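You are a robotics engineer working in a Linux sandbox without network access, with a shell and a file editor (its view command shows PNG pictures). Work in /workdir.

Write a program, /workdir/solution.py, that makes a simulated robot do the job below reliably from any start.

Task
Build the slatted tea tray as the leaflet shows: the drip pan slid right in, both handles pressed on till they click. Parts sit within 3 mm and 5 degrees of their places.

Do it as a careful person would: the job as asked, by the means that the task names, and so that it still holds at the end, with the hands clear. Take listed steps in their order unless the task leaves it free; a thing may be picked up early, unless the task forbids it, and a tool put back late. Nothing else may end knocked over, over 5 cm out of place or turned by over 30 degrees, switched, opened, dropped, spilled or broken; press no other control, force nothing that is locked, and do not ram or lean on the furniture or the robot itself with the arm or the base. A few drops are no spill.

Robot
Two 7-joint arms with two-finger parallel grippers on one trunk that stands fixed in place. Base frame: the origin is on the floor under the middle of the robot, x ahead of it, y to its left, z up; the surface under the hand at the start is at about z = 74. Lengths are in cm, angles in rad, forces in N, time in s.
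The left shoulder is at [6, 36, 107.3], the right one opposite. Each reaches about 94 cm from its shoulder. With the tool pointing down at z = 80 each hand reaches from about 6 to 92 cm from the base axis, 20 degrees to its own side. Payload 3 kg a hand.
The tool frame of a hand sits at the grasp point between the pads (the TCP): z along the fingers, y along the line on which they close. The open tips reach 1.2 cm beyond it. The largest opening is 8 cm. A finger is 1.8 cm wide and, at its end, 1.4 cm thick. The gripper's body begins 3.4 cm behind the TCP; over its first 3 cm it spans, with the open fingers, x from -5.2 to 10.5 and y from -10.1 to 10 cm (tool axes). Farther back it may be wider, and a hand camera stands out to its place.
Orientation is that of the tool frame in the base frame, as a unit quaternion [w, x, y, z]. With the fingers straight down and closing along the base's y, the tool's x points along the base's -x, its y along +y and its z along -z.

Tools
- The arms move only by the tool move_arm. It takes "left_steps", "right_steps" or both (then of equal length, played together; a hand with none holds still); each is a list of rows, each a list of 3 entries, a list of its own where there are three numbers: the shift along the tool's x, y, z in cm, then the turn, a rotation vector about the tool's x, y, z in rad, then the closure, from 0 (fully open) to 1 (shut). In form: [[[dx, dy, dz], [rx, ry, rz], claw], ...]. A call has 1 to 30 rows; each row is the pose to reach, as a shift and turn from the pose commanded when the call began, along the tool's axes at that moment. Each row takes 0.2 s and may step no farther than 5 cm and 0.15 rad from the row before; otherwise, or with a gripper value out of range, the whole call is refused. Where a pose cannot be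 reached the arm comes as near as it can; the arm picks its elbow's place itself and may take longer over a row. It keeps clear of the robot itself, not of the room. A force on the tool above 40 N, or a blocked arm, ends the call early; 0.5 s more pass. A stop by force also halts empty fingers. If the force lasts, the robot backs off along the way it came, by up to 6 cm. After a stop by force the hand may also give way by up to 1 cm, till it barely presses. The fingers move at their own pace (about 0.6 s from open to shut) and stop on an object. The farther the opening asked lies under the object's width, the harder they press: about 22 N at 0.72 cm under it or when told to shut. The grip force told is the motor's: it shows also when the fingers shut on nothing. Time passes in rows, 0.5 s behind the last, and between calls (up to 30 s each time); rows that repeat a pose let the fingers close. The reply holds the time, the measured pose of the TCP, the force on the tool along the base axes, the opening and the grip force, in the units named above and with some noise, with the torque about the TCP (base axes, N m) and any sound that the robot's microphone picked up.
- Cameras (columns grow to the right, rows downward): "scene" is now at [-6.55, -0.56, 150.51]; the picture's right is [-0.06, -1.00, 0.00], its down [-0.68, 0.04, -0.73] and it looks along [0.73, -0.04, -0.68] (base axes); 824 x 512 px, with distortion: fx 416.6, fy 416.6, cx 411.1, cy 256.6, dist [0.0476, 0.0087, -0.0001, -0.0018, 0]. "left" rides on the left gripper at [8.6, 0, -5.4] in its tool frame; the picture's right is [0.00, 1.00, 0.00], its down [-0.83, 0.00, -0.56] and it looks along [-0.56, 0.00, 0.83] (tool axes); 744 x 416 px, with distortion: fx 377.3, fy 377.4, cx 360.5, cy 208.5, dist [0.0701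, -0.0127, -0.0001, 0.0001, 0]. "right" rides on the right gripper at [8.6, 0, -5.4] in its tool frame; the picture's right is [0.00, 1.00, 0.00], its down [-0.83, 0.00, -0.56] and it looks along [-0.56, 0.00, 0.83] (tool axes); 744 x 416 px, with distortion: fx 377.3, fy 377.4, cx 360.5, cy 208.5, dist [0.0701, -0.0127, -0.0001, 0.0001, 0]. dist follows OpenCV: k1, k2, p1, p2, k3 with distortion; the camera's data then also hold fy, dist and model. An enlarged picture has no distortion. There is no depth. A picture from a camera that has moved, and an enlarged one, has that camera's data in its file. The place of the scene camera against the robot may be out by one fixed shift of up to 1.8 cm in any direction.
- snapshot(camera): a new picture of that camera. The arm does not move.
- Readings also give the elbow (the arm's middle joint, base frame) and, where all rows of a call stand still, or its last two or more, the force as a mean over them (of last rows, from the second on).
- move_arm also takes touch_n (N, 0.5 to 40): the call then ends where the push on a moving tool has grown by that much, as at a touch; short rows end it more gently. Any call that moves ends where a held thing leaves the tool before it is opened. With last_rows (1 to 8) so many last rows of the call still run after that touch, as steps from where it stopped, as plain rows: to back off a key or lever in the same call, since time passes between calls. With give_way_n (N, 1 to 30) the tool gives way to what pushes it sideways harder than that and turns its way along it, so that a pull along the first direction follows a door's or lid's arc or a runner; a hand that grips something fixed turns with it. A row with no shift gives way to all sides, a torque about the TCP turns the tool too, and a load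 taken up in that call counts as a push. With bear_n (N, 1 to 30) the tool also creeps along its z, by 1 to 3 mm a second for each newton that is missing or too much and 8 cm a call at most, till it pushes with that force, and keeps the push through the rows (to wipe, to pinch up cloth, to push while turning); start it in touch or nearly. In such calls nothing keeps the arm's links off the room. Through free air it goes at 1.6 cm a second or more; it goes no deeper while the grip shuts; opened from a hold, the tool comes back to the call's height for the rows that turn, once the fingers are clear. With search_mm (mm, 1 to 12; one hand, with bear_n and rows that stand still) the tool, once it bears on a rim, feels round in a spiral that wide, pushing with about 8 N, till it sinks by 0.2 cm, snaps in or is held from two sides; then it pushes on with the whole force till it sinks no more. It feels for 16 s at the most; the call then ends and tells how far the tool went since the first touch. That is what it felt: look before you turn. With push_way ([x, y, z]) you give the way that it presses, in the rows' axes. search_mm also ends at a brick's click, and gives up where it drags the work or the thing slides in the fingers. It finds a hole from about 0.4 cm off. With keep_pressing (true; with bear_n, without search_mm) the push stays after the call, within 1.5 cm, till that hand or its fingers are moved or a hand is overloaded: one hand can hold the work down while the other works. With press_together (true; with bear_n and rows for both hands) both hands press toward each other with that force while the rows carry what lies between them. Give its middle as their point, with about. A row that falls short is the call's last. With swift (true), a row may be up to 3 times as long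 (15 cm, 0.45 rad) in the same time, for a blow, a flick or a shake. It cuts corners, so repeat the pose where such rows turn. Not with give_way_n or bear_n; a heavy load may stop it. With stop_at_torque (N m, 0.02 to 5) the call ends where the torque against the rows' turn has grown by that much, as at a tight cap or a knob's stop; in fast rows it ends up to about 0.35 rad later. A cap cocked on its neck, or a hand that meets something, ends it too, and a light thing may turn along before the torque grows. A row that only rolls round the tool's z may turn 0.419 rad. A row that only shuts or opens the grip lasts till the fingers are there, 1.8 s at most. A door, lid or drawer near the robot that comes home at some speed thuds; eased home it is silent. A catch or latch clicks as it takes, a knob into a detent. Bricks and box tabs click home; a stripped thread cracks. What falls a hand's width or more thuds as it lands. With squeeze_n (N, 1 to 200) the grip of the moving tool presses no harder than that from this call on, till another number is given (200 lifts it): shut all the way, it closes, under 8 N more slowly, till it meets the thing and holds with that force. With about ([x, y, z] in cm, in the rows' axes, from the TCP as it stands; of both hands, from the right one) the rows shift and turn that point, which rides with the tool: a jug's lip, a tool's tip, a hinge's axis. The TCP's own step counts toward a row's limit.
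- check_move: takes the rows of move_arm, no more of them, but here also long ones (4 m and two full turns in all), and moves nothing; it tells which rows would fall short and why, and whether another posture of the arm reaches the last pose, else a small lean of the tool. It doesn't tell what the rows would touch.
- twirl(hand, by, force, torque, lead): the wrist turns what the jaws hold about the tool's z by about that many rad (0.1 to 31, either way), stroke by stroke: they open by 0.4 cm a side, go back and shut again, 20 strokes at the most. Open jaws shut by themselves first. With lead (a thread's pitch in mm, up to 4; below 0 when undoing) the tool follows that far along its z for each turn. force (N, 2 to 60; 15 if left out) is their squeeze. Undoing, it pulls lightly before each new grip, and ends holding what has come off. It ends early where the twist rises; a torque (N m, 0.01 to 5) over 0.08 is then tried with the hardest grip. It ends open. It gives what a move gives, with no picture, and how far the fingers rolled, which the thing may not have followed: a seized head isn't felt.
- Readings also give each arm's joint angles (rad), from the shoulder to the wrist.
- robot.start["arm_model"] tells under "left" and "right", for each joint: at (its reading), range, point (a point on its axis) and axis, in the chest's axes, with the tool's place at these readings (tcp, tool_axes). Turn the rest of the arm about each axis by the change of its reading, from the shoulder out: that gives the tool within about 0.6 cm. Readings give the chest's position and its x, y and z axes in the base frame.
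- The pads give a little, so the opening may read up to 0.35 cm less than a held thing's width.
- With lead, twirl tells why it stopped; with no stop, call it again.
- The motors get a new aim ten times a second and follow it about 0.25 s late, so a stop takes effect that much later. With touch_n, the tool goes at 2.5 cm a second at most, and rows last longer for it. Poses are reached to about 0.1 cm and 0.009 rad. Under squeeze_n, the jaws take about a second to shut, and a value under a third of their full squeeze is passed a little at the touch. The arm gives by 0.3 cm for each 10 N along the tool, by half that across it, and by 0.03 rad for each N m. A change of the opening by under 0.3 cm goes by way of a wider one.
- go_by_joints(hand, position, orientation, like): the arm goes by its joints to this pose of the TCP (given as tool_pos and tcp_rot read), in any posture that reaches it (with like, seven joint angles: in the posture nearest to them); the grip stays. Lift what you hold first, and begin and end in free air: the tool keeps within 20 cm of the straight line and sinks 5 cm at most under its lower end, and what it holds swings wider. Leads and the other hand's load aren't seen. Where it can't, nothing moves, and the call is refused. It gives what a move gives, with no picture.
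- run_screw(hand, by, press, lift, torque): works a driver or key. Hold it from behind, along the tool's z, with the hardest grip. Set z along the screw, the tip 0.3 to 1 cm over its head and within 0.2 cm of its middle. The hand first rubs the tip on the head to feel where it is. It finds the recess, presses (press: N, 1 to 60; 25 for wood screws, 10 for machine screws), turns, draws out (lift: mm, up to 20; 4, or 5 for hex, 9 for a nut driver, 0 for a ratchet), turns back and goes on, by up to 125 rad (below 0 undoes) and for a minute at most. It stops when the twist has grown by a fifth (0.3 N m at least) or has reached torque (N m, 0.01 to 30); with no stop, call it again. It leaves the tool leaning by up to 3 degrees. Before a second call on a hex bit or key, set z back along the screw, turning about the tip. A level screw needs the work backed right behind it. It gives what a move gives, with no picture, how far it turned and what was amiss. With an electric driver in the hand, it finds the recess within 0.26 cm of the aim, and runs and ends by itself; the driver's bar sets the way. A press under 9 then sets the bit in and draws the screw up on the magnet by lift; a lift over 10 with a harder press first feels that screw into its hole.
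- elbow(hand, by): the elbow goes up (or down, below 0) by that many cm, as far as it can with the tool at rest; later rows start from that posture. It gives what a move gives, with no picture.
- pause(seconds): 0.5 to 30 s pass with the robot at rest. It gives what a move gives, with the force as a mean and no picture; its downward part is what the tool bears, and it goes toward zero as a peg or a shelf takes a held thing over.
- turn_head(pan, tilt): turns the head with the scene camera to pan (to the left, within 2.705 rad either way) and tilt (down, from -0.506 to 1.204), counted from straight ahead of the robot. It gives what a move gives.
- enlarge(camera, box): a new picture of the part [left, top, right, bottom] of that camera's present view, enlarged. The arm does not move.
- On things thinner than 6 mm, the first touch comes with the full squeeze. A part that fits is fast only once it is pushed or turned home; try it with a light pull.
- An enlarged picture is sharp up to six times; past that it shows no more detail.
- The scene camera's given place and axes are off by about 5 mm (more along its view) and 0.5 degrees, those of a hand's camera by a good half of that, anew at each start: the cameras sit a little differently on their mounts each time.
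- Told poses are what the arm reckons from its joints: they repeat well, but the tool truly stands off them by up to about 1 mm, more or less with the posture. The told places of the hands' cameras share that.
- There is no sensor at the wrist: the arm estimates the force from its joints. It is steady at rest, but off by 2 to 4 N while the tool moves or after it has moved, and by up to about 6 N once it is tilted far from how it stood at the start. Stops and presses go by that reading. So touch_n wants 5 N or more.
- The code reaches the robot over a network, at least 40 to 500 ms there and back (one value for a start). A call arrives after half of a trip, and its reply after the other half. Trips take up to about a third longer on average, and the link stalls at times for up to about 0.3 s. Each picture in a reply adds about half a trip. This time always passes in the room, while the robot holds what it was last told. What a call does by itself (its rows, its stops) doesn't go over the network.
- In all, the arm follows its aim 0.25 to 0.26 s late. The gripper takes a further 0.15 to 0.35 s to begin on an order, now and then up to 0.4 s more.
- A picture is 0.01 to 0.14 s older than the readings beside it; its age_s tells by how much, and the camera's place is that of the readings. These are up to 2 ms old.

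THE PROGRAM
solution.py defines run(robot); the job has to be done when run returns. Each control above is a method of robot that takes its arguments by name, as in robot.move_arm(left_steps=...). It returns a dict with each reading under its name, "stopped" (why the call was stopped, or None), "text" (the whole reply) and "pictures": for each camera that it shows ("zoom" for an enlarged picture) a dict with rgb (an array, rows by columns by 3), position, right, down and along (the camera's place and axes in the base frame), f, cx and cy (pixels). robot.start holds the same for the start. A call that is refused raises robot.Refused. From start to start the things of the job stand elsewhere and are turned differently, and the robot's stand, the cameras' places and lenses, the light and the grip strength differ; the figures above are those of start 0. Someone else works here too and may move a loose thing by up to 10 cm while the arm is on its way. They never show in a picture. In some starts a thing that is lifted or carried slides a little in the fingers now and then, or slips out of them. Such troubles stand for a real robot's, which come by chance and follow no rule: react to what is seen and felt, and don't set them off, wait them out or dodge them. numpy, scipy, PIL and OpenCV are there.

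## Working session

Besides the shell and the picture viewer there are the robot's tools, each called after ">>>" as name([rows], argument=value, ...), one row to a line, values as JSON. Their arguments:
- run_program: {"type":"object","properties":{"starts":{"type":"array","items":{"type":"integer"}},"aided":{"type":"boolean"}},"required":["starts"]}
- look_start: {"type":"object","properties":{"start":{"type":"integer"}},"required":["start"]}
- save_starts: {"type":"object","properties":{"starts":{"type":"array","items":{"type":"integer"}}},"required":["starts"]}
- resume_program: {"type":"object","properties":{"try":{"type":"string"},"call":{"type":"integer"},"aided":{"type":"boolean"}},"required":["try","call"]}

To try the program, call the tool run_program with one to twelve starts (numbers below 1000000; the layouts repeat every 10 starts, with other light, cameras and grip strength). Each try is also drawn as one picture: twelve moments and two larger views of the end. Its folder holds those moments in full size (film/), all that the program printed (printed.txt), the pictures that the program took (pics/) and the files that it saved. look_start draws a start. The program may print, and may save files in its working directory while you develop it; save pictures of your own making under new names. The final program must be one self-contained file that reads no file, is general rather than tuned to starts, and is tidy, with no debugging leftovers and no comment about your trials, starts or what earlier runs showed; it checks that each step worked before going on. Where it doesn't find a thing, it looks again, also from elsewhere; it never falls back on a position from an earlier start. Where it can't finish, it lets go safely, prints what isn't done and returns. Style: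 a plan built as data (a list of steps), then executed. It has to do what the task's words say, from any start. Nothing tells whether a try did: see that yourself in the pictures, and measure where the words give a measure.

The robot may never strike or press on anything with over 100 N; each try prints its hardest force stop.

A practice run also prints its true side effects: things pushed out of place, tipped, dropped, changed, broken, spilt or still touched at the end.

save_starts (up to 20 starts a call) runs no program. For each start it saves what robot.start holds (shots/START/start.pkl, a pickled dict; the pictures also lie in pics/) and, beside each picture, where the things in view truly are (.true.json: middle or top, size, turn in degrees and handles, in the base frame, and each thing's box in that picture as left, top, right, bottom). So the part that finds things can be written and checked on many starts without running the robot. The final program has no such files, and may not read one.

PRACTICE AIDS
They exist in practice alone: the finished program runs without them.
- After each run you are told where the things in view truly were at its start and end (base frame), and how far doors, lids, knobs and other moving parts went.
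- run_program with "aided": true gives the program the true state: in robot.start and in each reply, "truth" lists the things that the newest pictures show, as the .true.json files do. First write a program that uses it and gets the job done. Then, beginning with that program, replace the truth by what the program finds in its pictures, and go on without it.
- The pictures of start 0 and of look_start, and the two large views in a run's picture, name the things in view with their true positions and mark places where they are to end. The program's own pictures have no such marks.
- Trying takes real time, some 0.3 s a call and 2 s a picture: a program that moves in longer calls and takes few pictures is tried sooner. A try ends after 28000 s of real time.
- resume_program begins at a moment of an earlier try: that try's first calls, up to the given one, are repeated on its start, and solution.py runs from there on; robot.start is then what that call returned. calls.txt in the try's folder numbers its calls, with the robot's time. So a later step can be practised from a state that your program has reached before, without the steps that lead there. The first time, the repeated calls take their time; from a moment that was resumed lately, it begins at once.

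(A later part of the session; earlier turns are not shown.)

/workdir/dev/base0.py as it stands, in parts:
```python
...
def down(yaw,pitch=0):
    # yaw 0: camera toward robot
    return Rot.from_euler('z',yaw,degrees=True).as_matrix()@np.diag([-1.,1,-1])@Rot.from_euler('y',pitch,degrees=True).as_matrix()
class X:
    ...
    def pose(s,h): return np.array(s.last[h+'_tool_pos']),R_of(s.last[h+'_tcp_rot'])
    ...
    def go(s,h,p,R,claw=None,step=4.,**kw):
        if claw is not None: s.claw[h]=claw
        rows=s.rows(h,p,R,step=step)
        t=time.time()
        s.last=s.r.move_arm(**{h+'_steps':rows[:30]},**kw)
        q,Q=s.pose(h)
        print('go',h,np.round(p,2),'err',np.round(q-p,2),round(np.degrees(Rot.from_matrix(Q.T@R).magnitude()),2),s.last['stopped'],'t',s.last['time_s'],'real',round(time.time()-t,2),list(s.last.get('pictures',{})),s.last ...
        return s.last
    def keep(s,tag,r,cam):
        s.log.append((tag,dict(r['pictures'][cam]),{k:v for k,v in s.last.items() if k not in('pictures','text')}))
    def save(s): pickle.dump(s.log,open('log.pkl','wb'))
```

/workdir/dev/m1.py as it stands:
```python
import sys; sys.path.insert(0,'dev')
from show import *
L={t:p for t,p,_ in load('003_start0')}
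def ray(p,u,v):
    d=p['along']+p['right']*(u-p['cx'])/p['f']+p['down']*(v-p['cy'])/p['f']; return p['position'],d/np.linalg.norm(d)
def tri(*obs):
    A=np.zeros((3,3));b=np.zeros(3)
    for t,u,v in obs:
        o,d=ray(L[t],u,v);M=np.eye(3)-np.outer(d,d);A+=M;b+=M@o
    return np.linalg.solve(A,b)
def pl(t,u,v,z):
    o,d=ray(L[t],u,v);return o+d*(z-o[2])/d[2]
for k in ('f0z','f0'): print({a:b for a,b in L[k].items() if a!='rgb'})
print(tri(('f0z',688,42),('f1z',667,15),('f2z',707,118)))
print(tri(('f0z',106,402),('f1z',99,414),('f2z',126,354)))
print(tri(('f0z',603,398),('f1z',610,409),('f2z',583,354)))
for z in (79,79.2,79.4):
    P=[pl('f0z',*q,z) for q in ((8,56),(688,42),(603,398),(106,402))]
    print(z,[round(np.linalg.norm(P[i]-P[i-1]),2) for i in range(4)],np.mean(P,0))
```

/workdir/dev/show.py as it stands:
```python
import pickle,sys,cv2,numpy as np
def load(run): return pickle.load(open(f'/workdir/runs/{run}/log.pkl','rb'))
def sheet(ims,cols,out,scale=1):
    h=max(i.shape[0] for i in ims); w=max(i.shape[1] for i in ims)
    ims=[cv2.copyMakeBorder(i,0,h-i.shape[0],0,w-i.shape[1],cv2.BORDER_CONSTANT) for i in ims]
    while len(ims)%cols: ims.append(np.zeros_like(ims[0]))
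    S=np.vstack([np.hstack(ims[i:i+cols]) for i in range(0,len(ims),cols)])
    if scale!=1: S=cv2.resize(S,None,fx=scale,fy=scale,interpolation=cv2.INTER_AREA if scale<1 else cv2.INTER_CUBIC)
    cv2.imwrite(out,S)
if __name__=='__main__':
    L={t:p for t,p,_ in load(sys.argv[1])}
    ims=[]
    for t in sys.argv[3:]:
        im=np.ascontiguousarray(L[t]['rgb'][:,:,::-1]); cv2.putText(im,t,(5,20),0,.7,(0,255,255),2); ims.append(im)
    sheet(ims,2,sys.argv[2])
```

```bash
cd /workdir; cat >> dev/m1.py <<'E'
c=np.array([81.97,-9.43,74.1]); a=np.radians(-89); M=np.array([[np.cos(a),np.sin(a),0],[-np.sin(a),np.cos(a),0],[0,0,1]])
def T(n,*o): print(n,np.round(M@(tri(*o)-c),2))
def P(n,t,u,v,z): print(n,np.round(M@(pl(t,u,v,z+74.1)-c),2))
P('inner FL','f0z',632,78,5.15);P('inner FR','f0z',68,86,5.15);P('inner BL','f0z',567,379,5.15);P('inner BR','f0z',144,384,5.15)
for q in ((620,130),(641,130),(631,167),(609,167),(575,345),(593,345),(59,140),(80,139),(68,176),(89,175),(115,351),(134,351)): P('pocket','f0z',*q,5.15)
T('dowel',('f0z',637,203),('f1z',1374-744,178),('f2z',634,660-417))
T('dowel',('f0z',612,313),('f1z',1356-744,302),('f2z',599,730-417))
T('dowel',('f0z',65,211),('f1z',812-744,187),('f2z',66,662-417))
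T('rail back top',('f0z',534,332),('f1z',1279-744,346),('f2z',527,706-417))
T('rail back bot',('f0z',527,304),('f1z',1270-744,323),('f2z',518,672-417))
def PY(n,t,u,v,Y):
    o,d=ray(L[t],u,v); o=M@(o-c); d=M@d; print(n,np.round(o+d*(Y-o[1])/d[1],2))
for q in ((601,475-417),(585,433-417),(95,478-417),(107,436-417)): PY('slot','f2z',*q,-8)
print('pan')
c=np.array([81.17,-42.83,74.1]); a=np.radians(93); M=np.array([[np.cos(a),np.sin(a),0],[-np.sin(a),np.cos(a),0],[0,0,1]])
for q in ((153,367),(553,355),(150,348),(553,336)): P('panel','p0z',*q,2.6)
for z in (1.8,2,2.2):
  for q in ((98,30),(160,310),(573,20),(537,305),(350,328)): P('rim','p0z',*q,z)
print('bearer')
c=np.array([61.57,-31.33,74.1]); a=np.radians(-93); M=np.array([[np.cos(a),np.sin(a),0],[-np.sin(a),np.cos(a),0],[0,0,1]])
for q in ((80,1031),(135,1034),(176,1037),(215,1039),(253,1042),(293,1044),(331,1047),(370,1049),(407,1051),(446,1053),(483,1055),(522,1058),(560,1060),(616,1062)): P('tooth','b0z',q[0],q[1]-834,1.8)
for q in ((877,1035),(914,1036),(952,1037)): PY('notch','b2z',q[0]-744,q[1]-834,-.65)
E
python3 dev/m1.py | tail -n +9
```

```text
inner FL [-9.05 -6.88  5.15]
inner FR [ 8.93 -6.89  5.15]
inner BL [-8.95  6.76  5.15]
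inner BR [8.82 6.81 5.15]
pocket [-9.01 -5.02  5.15]
pocket [-9.71 -5.01  5.15]
pocket [-9.65 -3.58  5.15]
pocket [-8.9  -3.59  5.15]
pocket [-8.99  4.8   5.15]
pocket [-9.72  4.81  5.15]
pocket [ 9.68 -4.93  5.15]
pocket [ 8.96 -4.95  5.15]
pocket [ 9.7  -3.51  5.15]
pocket [ 8.96 -3.54  5.15]
pocket [9.68 4.87 5.15]
pocket [8.9  4.88 5.15]
dowel [-9.76 -2.7   6.04]
dowel [-9.75  2.2   6.12]
dowel [ 9.81 -2.61  5.96]
rail back top [-8.08  6.51  2.56]
rail back bot [-8.04  6.52  0.68]
slot [-7.97 -8.    2.56]
slot [-7.82 -8.    0.57]
slot [ 8.   -8.    2.53]
slot [ 8.   -8.    0.53]
pan
panel [-8.61 -6.42  2.6 ]
panel [ 8.46 -6.58  2.6 ]
panel [-8.52 -5.3   2.6 ]
panel [ 8.35 -5.47  2.6 ]
rim [-7.67  8.33  1.8 ]
rim [-7.99 -3.91  1.8 ]
rim [7.84 7.88 1.8 ]
rim [ 7.76 -4.44  1.8 ]
rim [-0.09 -5.34  1.8 ]
rim [-7.6   8.41  2.  ]
rim [-7.92 -3.73  2.  ]
rim [7.79 7.96 2.  ]
rim [ 7.7  -4.26  2.  ]
rim [-0.08 -5.15  2.  ]
rim [-7.52  8.48  2.2 ]
rim [-7.84 -3.56  2.2 ]
rim [7.73 8.04 2.2 ]
rim [ 7.65 -4.08  2.2 ]
rim [-0.08 -4.96  2.2 ]
bearer
tooth [ 9.55 -0.98  1.8 ]
tooth [ 7.64 -0.97  1.8 ]
tooth [ 6.21 -0.92  1.8 ]
tooth [ 4.84 -0.91  1.8 ]
tooth [ 3.5  -0.86  1.8 ]
tooth [ 2.09 -0.86  1.8 ]
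tooth [ 0.74 -0.81  1.8 ]
tooth [-0.65 -0.8   1.8 ]
tooth [-1.97 -0.79  1.8 ]
tooth [-3.37 -0.79  1.8 ]
tooth [-4.7  -0.77  1.8 ]
tooth [-6.12 -0.72  1.8 ]
tooth [-7.49 -0.72  1.8 ]
tooth [-9.52 -0.74  1.8 ]
notch [ 7.67 -0.65  0.99]
notch [ 6.36 -0.65  0.99]
notch [ 5.   -0.65  0.99]
```

```bash
cd /workdir; cat > dev/fit0.py <<'E'
import numpy as np, cv2
from scipy.spatial.transform import Rotation as Rot
from scipy.optimize import least_squares
def box(x0,x1,y0,y1,z0,z1): return [[min(x0,x1),min(y0,y1),z0],[max(x0,x1),max(y0,y1),z1]]
def inside(B,P): return ((P[:,None]>B[None,:,0])&(P[:,None]<B[None,:,1])).all(2).any(1)
def sample(B,sp=.25):
    out=[]
    for i,(lo,hi) in enumerate(B):
        for ax in range(3):
            a,b=(ax+1)%3,(ax+2)%3; n=max(1,int((hi[ax]-lo[ax])/sp))
            for sa in (0,1):
                for sb in (0,1):
                    F=np.zeros((n,3));F[:,ax]=(np.arange(n)+.5)/n;F[:,a]=sa;F[:,b]=sb
                    P=lo+F*(hi-lo); cnt=np.zeros(n);o=np.zeros((n,3))
                    for da in(-1,1):
                        for db in(-1,1):
                            e=np.zeros(3);e[a]=da;e[b]=db
                            q=inside(B,P+.03*e);cnt+=q;o-=q[:,None]*e
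                    for k in range(n):
                        if cnt[k] in(1,3): out.append((i,*F[k],ax,*(o[k]/np.linalg.norm(o[k])),cnt[k]))
    o=np.array(out); return dict(i=o[:,0].astype(int),F=o[:,1:4],D=np.eye(3)[o[:,4].astype(int)],O=o[:,5:8],convex=o[:,8]==1)
def points(B,S,bev=0): return B[S['i'],0]+S['F']*(B[S['i'],1]-B[S['i'],0])-bev*.41*S['O']*S['convex'][:,None]
def hidden(B,P,c):
    d=c-P; d[np.abs(d)<1e-9]=1e-9
    t0=(B[None,:,0]-P[:,None])/d[:,None];t1=(B[None,:,1]-P[:,None])/d[:,None]
    a=np.minimum(t0,t1).max(2);b=np.maximum(t0,t1).min(2)
    return ((a<b)&(b>0)&(a<1)).any(1)
def cam(p,m):
    R=np.stack([p['right'],p['down'],p['along']],1); R=Rot.from_matrix(R).as_matrix()
    return p['position']+R@m[:3],R@Rot.from_rotvec(m[3:]/30).as_matrix()
def proj(p,m,P):
    c,R=cam(p,m);q=(P-c)@R;x=q[:,:2]/q[:,2:]
    if 'dist' in p:
        k=p['dist'];r=(x**2).sum(1,keepdims=True);x=x*(1+k[0]*r+k[1]*r*r)
    return x*p['f']+[p['cx'],p['cy']]
def prep(p):
    if 'L' not in p: p['L']=cv2.GaussianBlur(np.log(p['rgb'].astype(np.float32)+12),(0,0),.8)
    return p['L']
def search(L,uv,t,r):
    n=np.stack([-t[:,1],t[:,0]],1);s=np.arange(-r-1,r+1.01,.5);G=0
    for a in(-1.5,0,1.5):
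        Q=(uv[:,None]+n[:,None]*s[None,:,None]+a*t[:,None]).astype(np.float32)
        G=G+cv2.remap(L,Q[...,0],Q[...,1],cv2.INTER_LINEAR,borderMode=cv2.BORDER_REPLICATE)/3
    g=G[:,2:]-G[:,:-2];s=s[1:-1];lum=g.mean(2);g=np.sqrt(lum**2+3*((g-lum[...,None])**2).sum(2))
    pk=(g[:,1:-1]>=g[:,:-2])&(g[:,1:-1]>g[:,2:])
    k=np.argmax(pk*g[:,1:-1]*np.exp(-.5*(s[1:-1]/r)**2),1)+1;i=np.arange(len(k))
    a,b,c=g[i,k-1],g[i,k],g[i,k+1];off=s[k]+.25*(a-c)/np.minimum(a-2*b+c,-1e-6)
    return uv+n*off[:,None],n,b*pk.any(1)
def world(pose,P):
    return P@Rot.from_euler('z',pose[3],degrees=True).as_matrix().T+pose[:3]
def bundle(jobs,x,free,radii=(12,8,5,3,3,2),prior=None):
    # jobs: (views, boxes(x), pose(x), bevel)
    for r in radii:
        obs=[]
        for views,bf,pf,bev in jobs:
            B=np.array(bf(x),float);S=sample(B);P=points(B,S);pose=pf(x);m=np.array([x['m%d'%i] for i in range(6)])
            for p in views:
                c,_=cam(p,m);cl=Rot.from_euler('z',-pose[3],degrees=True).apply(c-pose[:3])
                uv=proj(p,m,world(pose,points(B,S,bev)));t=proj(p,m,world(pose,points(B,S,bev)+.01*S['D']))-uv;t/=np.linalg.norm(t,axis=1,keepdims=True)
                h,w=p['rgb'].shape[:2]
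                ok=~hidden(B,P+.04*S['O'],cl)&(uv>5).all(1)&(uv<[w-5,h-5]).all(1)
                if 'keep' in x: ok&=x['keep'](P,S)
                q,n,g=search(prep(p),uv[ok],t[ok],r);k=np.flatnonzero(ok)[g>.02]
                obs.append((p,bf,pf,bev,{a:b[k] for a,b in S.items()},q[g>.02],n[g>.02],np.minimum(g[g>.02]/.08,1)))
        def res(v):
            y=dict(x);y.update(zip(free,v));m=np.array([y['m%d'%i] for i in range(6)])
            o=[w*((proj(p,m,world(pf(y),points(np.array(bf(y),float),S,bev)))-q)*n).sum(1) for p,bf,pf,bev,S,q,n,w in obs]
            return np.concatenate(o+[(v-v0)*.5])
        v0=np.array([x[k] for k in free],float)
        s=least_squares(res,v0,loss='cauchy',f_scale=max(.6,r/4),max_nfev=12,diff_step=None);x.update(zip(free,s.x))
        print(r,len(s.fun),'med',np.median(np.abs(s.fun)).round(2))
    return obs
def draw(obs,x):
    ims={};m=np.array([x['m%d'%i] for i in range(6)])
    for p,bf,pf,bev,S,q,n,w in obs:
        im=ims.setdefault(id(p),np.ascontiguousarray(p['rgb'][:,:,::-1]))
        for u,v in np.round(proj(p,m,world(pf(x),points(np.array(bf(x),float),S,bev)))).astype(int):
            if 0<=v<im.shape[0] and 0<=u<im.shape[1]: im[v,u]=(0,255,0); im[v,max(u-1,0)]=(0,255,0)
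    return list(ims.values())
E
cat > dev/m2.py <<'E'
import sys; sys.path.insert(0,'dev')
from show import *
from fit0 import *
L={t:p for t,p,_ in load('003_start0')}
def frame(x):
    L,W,H,xi,yi,xp,p0,p1,zp,xr,zr,zf,zs=[x[k] for k in 'L W H xi yi xp p0 p1 zp xr zr zf zs'.split()]
    B=[box(-L,L,-W,W,0,zf),box(-xi,xi,yi,W,zf,H),box(-xi,xi,-W,-yi,zs,H)]
    for s in(-1,1):
        B+=[box(s*xp,s*L,-W,W,zf,H),box(s*xi,s*xp,-W,W,zf,zp),box(s*xr,s*xi,-W,yi,zf,zr),box(s*xi,s*xp,-W,-p1,zp,H),box(s*xi,s*xp,-p0,p0,zp,H),box(s*xi,s*xp,p1,W,zp,H)]
    return B
def bearer(x):
    B=[box(-x['bl'],x['bl'],-x['bw'],x['bw'],0,x['bn'])]
    e=[-x['bl']]+[(k-2.5)*x['pitch']+s*x['nw'] for k in range(6) for s in(-1,1)]+[x['bl']]
    return B+[box(e[i],e[i+1],-x['bw'],x['bw'],x['bn'],x['bh']) for i in range(0,14,2)]
x=dict(L=10.65,W=8,H=5.2,xi=9,yi=6.8,xp=9.75,p0=3.55,p1=4.95,zp=3,xr=8,zr=2.55,zf=.5,zs=2.55,fx=81.97,fy=-9.43,fa=-89,z=74.1,**{'m%d'%i:0 for i in range(6)},
 bl=9.7,bw=.65,bn=1,bh=1.8,pitch=2.78,nw=.71,bx=61.55,by=-31.33,ba=-93,cx=78.1,cy=-28,ca=168)
J=[([L['f%dz'%i] for i in range(7)],frame,lambda x:np.array([x['fx'],x['fy'],x['z'],x['fa']]),.04),
   ([L[k] for k in('b0z','b1z','b2z')],bearer,lambda x:np.array([x['bx'],x['by'],x['z'],x['ba']]),.04)]
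M=['m%d'%i for i in range(6)]
bundle(J,x,M+'fx fy fa z bx by ba'.split(),(14,10,6,4))
obs=bundle(J,x,M+'fx fy fa z bx by ba W H xi yi xp p0 p1 zp xr zr zf bl bw bn bh pitch nw'.split(),(6,4,3,2))
print({k:round(float(v),3) for k,v in x.items()})
ims=draw(obs,x); sheet([ims[i] for i in(0,2,3,4,7,9)],2,'pics/a.png')
pickle.dump(x,open('dev/x.pkl','wb'))
E
time python3 dev/m2.py
```

```text
14 8766 med 0.59
10 8805 med 0.55
6 8804 med 0.52
4 8801 med 0.5
6 8818 med 0.41
4 8731 med 0.39
3 8764 med 0.38
2 8734 med 0.36
{'L': 10.65, 'W': 8.002, 'H': 5.235, 'xi': 9.042, 'yi': 6.806, 'xp': 9.753, 'p0': 3.489, 'p1': 4.909, 'zp': 2.631, 'xr': 8.015, 'zr': 2.508, 'zf': 0.527, 'zs': 2.55, 'fx': 81.664, 'fy': -9.409, 'fa': -88.895, 'z': 74.054, 'm0': 0.101, 'm1': -0.135, 'm2': -0.204, 'm3': 0.039, 'm4': -0.059, 'm5': -0.001, 'bl': 9.688, 'bw': 0.654, 'bn': 0.995, 'bh': 1.687, 'pitch': 2.805, 'nw': 0.712, 'bx': 61.247, 'by': -31.341, 'ba': -93.575, 'cx': 78.1, 'cy': -28.0, 'ca': 168.0}
real	0m8.347s
user	0m10.440s
sys	0m0.345s
```

View /workdir/pics/a.png

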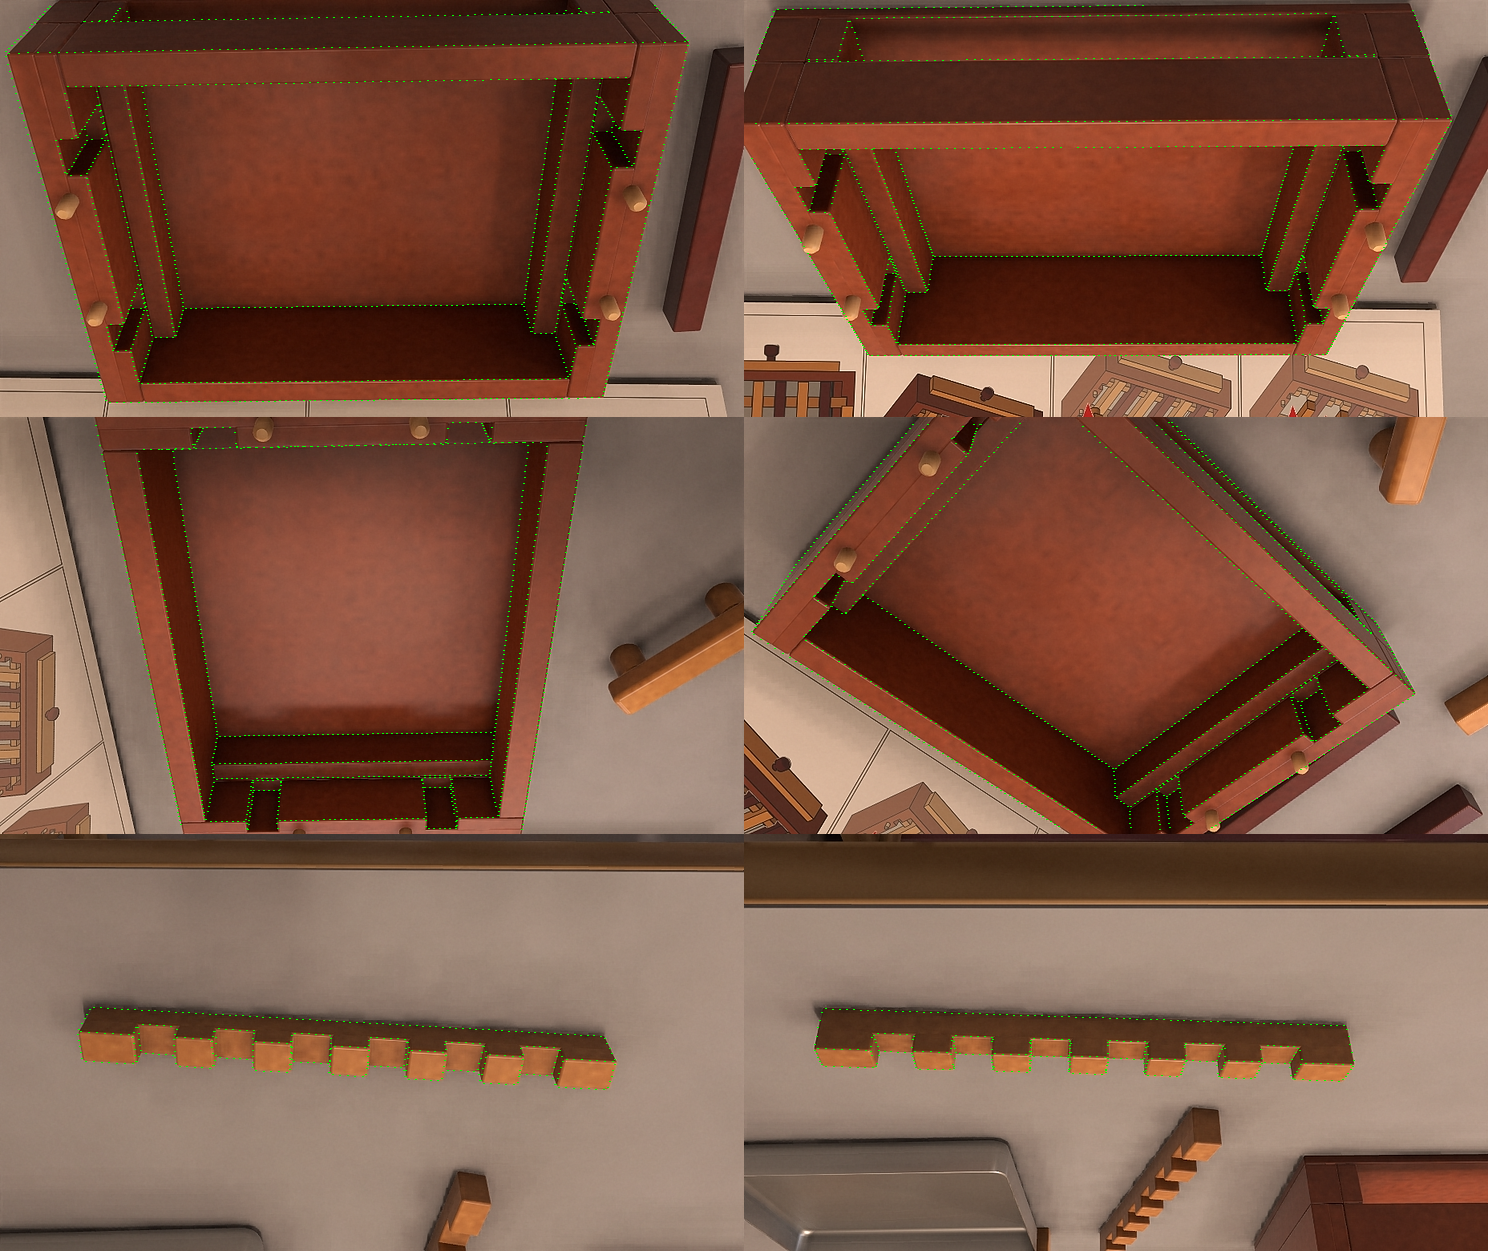

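```bash
cd /workdir; cat > dev/m3.py <<'E'
import sys; sys.path.insert(0,'dev')
from show import *
from fit0 import *
L={t:p for t,p,_ in load('003_start0')}
x=pickle.load(open('dev/x.pkl','rb'))
def panel(x): return [box(-x['pl'],x['pl'],-x['pt'],0,x['pz0'],x['pz1'])]
def tin(x): return [box(-x['tw'],x['tw'],0,x['tl'],0,x['th'])]
def hb(x): return [box(-x['hw'],x['hw'],-x['hl'],x['hl'],x['hz0'],x['hz1'])]
x.update(pl=8.6,pt=1,pz0=0,pz1=2.6,tw=7.85,tl=14.2,th=1.8,px=86.3,py=-42.55,pa=93,hw=.65,hl=3.8,hz0=1.8,hz1=3,hx=58.15,hy=-1.85,ha=17)
pp=lambda x:np.array([x['px'],x['py'],x['z'],x['pa']])
V=[L[k] for k in('p0z','p1z','p2z','p3z','p0','p1','p2','p3')]
x['keep']=lambda P,S:(P[:,2]>.2)&(np.abs(S['D'][:,2])<.5)
J=[(V,panel,pp,.04),(V,tin,pp,0),([L[k] for k in('h0z','h1z','h2z')],hb,lambda x:np.array([x['hx'],x['hy'],x['z'],x['ha']]),.2)]
bundle(J,x,'px py pa hx hy ha'.split(),(14,10,6))
obs=bundle(J,x,'px py pa hx hy ha pl pt pz1 tw tl th hw hl hz0 hz1'.split(),(8,6,4,3,2))
print({k:round(float(x[k]),3) for k in 'px py pa hx hy ha pl pt pz1 tw tl th hw hl hz0 hz1'.split()})
ims=draw(obs,x); sheet([ims[i] for i in(0,2,6,8,9,10)],2,'pics/a.png')
m=np.array([x['m%d'%i] for i in range(6)])
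def ray(t,u,v,pose):
    p=L[t];c,R=cam(p,m);d=R@[(u-p['cx'])/p['f'],(v-p['cy'])/p['f'],1];M=Rot.from_euler('z',-pose[3],degrees=True);return M.apply(c-pose[:3]),M.apply(d/np.linalg.norm(d))
def tri(pose,*obs):
    A=np.zeros((3,3));b=np.zeros(3)
    for t,u,v in obs:
        o,d=ray(t,u,v,pose);M=np.eye(3)-np.outer(d,d);A+=M;b+=M@o
    return np.linalg.solve(A,b).round(2)
def on(pose,t,u,v,ax,val):
    o,d=ray(t,u,v,pose);return (o+d*(val-o[ax])/d[ax]).round(2)
hp=np.array([x['hx'],x['hy'],x['z'],x['ha']])
for q in((226,1412),(280,1412),(223,1450),(279,1450),(410,1412),(464,1412)): print('leg',on(hp,'h1z',q[0],q[1]-1251,0,0))
for q in((334,368),(372,368),(352,387)): print('knob',on(pp(x),'p0z',*q,2,1.3))
for q in((192,680),(178,693),(206,725),(220,712)): print('knob',on(pp(x),'p2z',q[0],q[1]-417,2,1.3))
# dowels: centroid of pale blobs
fp=np.array([x['fx'],x['fy'],x['z'],x['fa']])
for sx in(-1,1):
  for sy in(-1,1):
    ob=[];wd=[]
    for i in range(7):
        p=L['f%dz'%i];u,v=proj(p,m,world(fp,np.array([[sx*9.8,sy*2.5,5.7]])))[0]
        if not(22<u<722 and 22<v<394): continue
        u0,v0=int(u)-20,int(v)-20;c=p['rgb'][v0:v0+41,u0:u0+41].astype(float);k=(c[...,1]/c[...,0]>.58)&(c[...,2]/c[...,1]<.72)
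        n,lab=cv2.connectedComponents(k.astype(np.uint8));k=lab==lab[20,20];vv,uu=np.nonzero(k);ob.append(('f%dz'%i,uu.mean()+u0,vv.mean()+v0))
        wd.append(round(min(cv2.minAreaRect(np.c_[uu,vv])[1])*np.linalg.norm(p['position']-world(fp,np.array([sx*9.8,sy*2.5,5.7])))/p['f'],2))
    print('dowel',tri(fp,*ob),wd)
E
time python3 dev/m3.py
```

```text
14 3133 med 2.34
10 3140 med 1.35
6 3058 med 0.87
8 3145 med 0.37
6 3157 med 0.36
4 3150 med 0.36
3 3141 med 0.34
2 3127 med 0.33
{'px': 86.548, 'py': -42.659, 'pa': 92.432, 'hx': 58.137, 'hy': -1.83, 'ha': 16.957, 'pl': 8.606, 'pt': 1.209, 'pz1': 2.484, 'tw': 7.856, 'tl': 14.532, 'th': 1.681, 'hw': 0.731, 'hl': 3.814, 'hz0': 1.667, 'hz1': 2.881}
leg [ 0.   -3.25 -0.18]
leg [ 0.   -1.76 -0.17]
leg [ 0.   -3.24  1.05]
leg [ 0.   -1.74  1.06]
leg [ 0.    1.82 -0.14]
leg [ 0.    3.3  -0.13]
knob [-0.79 -2.72  1.3 ]
knob [ 0.94 -2.79  1.3 ]
knob [-0.02 -4.    1.3 ]
knob [-0.91 -2.17  1.3 ]
knob [-0.69 -3.    1.3 ]
knob [ 1.19 -2.96  1.3 ]
knob [ 0.95 -2.1   1.3 ]
dowel [-9.85 -2.51  5.75] [np.float64(0.67), np.float64(0.66), np.float64(0.7), np.float64(0.67), np.float64(0.65)]
dowel [-9.86  2.5   5.74] [np.float64(0.66), np.float64(0.65), np.float64(0.71), np.float64(0.66), np.float64(0.66)]
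dowel [ 9.84 -2.5   5.69] [np.float64(0.66), np.float64(0.66), np.float64(0.71), np.float64(0.65), np.float64(0.61), np.float64(0.62)]
dowel [9.83 2.49 5.72] [np.float64(0.66), np.float64(0.64), np.float64(0.68), np.float64(0.67)]/workdir/dev/m3.py:40: RuntimeWarning: invalid value encountered in divide
  u0,v0=int(u)-20,int(v)-20;c=p['rgb'][v0:v0+41,u0:u0+41].astype(float);k=(c[...,1]/c[...,0]>.58)&(c[...,2]/c[...,1]<.72)

real	0m5.476s
user	0m8.994s
sys	0m0.265s
```

View /workdir/pics/a.png

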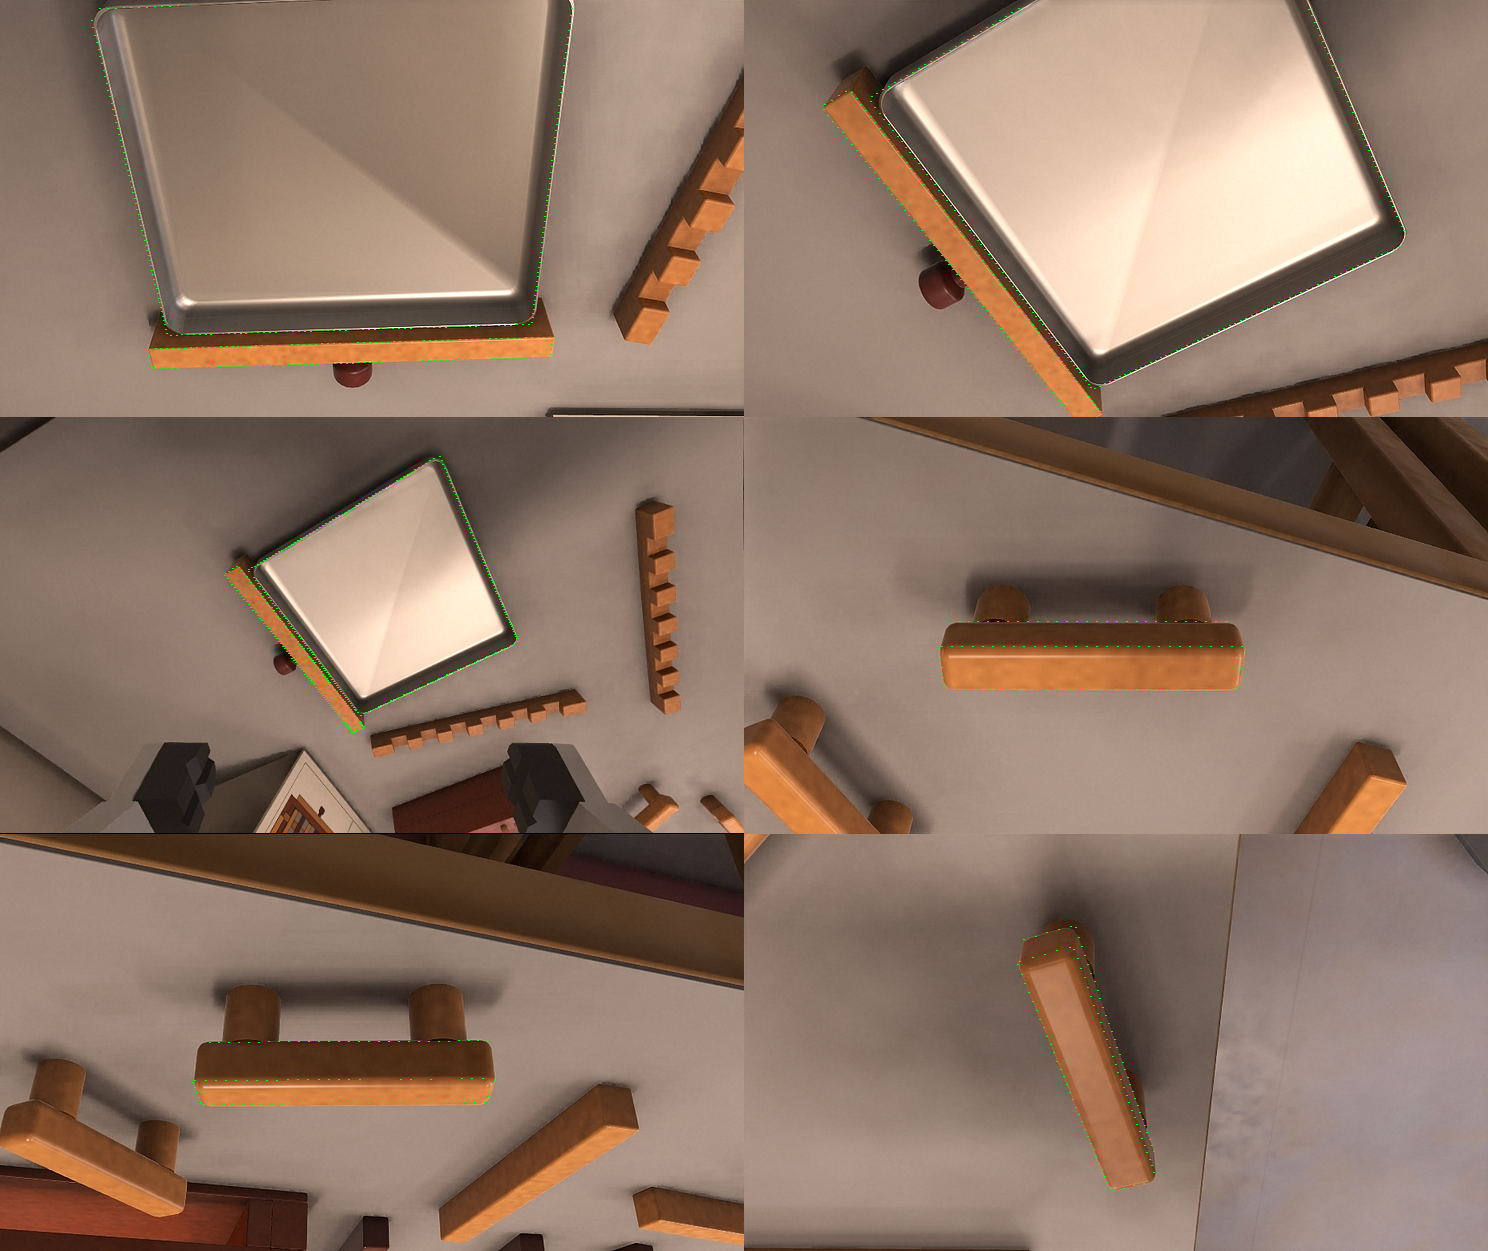

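```bash
cd /workdir; cat dev/base0.py > solution.py; cat >> solution.py <<'E'
def boxof(p,P):
    P=np.array(P,float)-p['position']; z=P@p['along']; u=P@p['right']/z*p['f']+p['cx']; v=P@p['down']/z*p['f']+p['cy']
    return [int(max(0,u.min())),int(max(0,v.min())),int(min(823,u.max())),int(min(511,v.max()))]
def run(robot):
    x=X(robot)
    x.go('left',[50,38,122],down(0)); x.go('right',[50,-36,122],down(0))
    r=robot.turn_head(pan=-0.13,tilt=0.72); x.last=r
    r=robot.snapshot(camera='scene'); x.keep('scene',r,'scene'); p=r['pictures']['scene']
    r=robot.enlarge(camera='scene',box=boxof(p,[[a,b,74] for a in(50,104) for b in(-62,38)])); x.keep('table',r,'zoom'); x.log.append(('truth',r.get('truth'),None))
    r=robot.enlarge(camera='scene',box=boxof(p,[[101,b,c] for b in(-42,12) for c in(74,101)])); x.keep('leaf',r,'zoom')
    x.go('right',[66,-25,104],down(0)); r=robot.snapshot(camera='right'); x.keep('r0',r,'right')
    x.go('right',[70,-12,92],down(0),claw=.6); r=robot.snapshot(camera='right'); x.keep('r1',r,'right')
    x.go('right',[55,-30,100],down(0),claw=.84); r=robot.snapshot(camera='right'); x.keep('r2',r,'right')
    x.go('left',[68,16,100],down(0),claw=.6); r=robot.snapshot(camera='left'); x.keep('l0',r,'left')
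    x.save()
E
```

```text
(no output)
```

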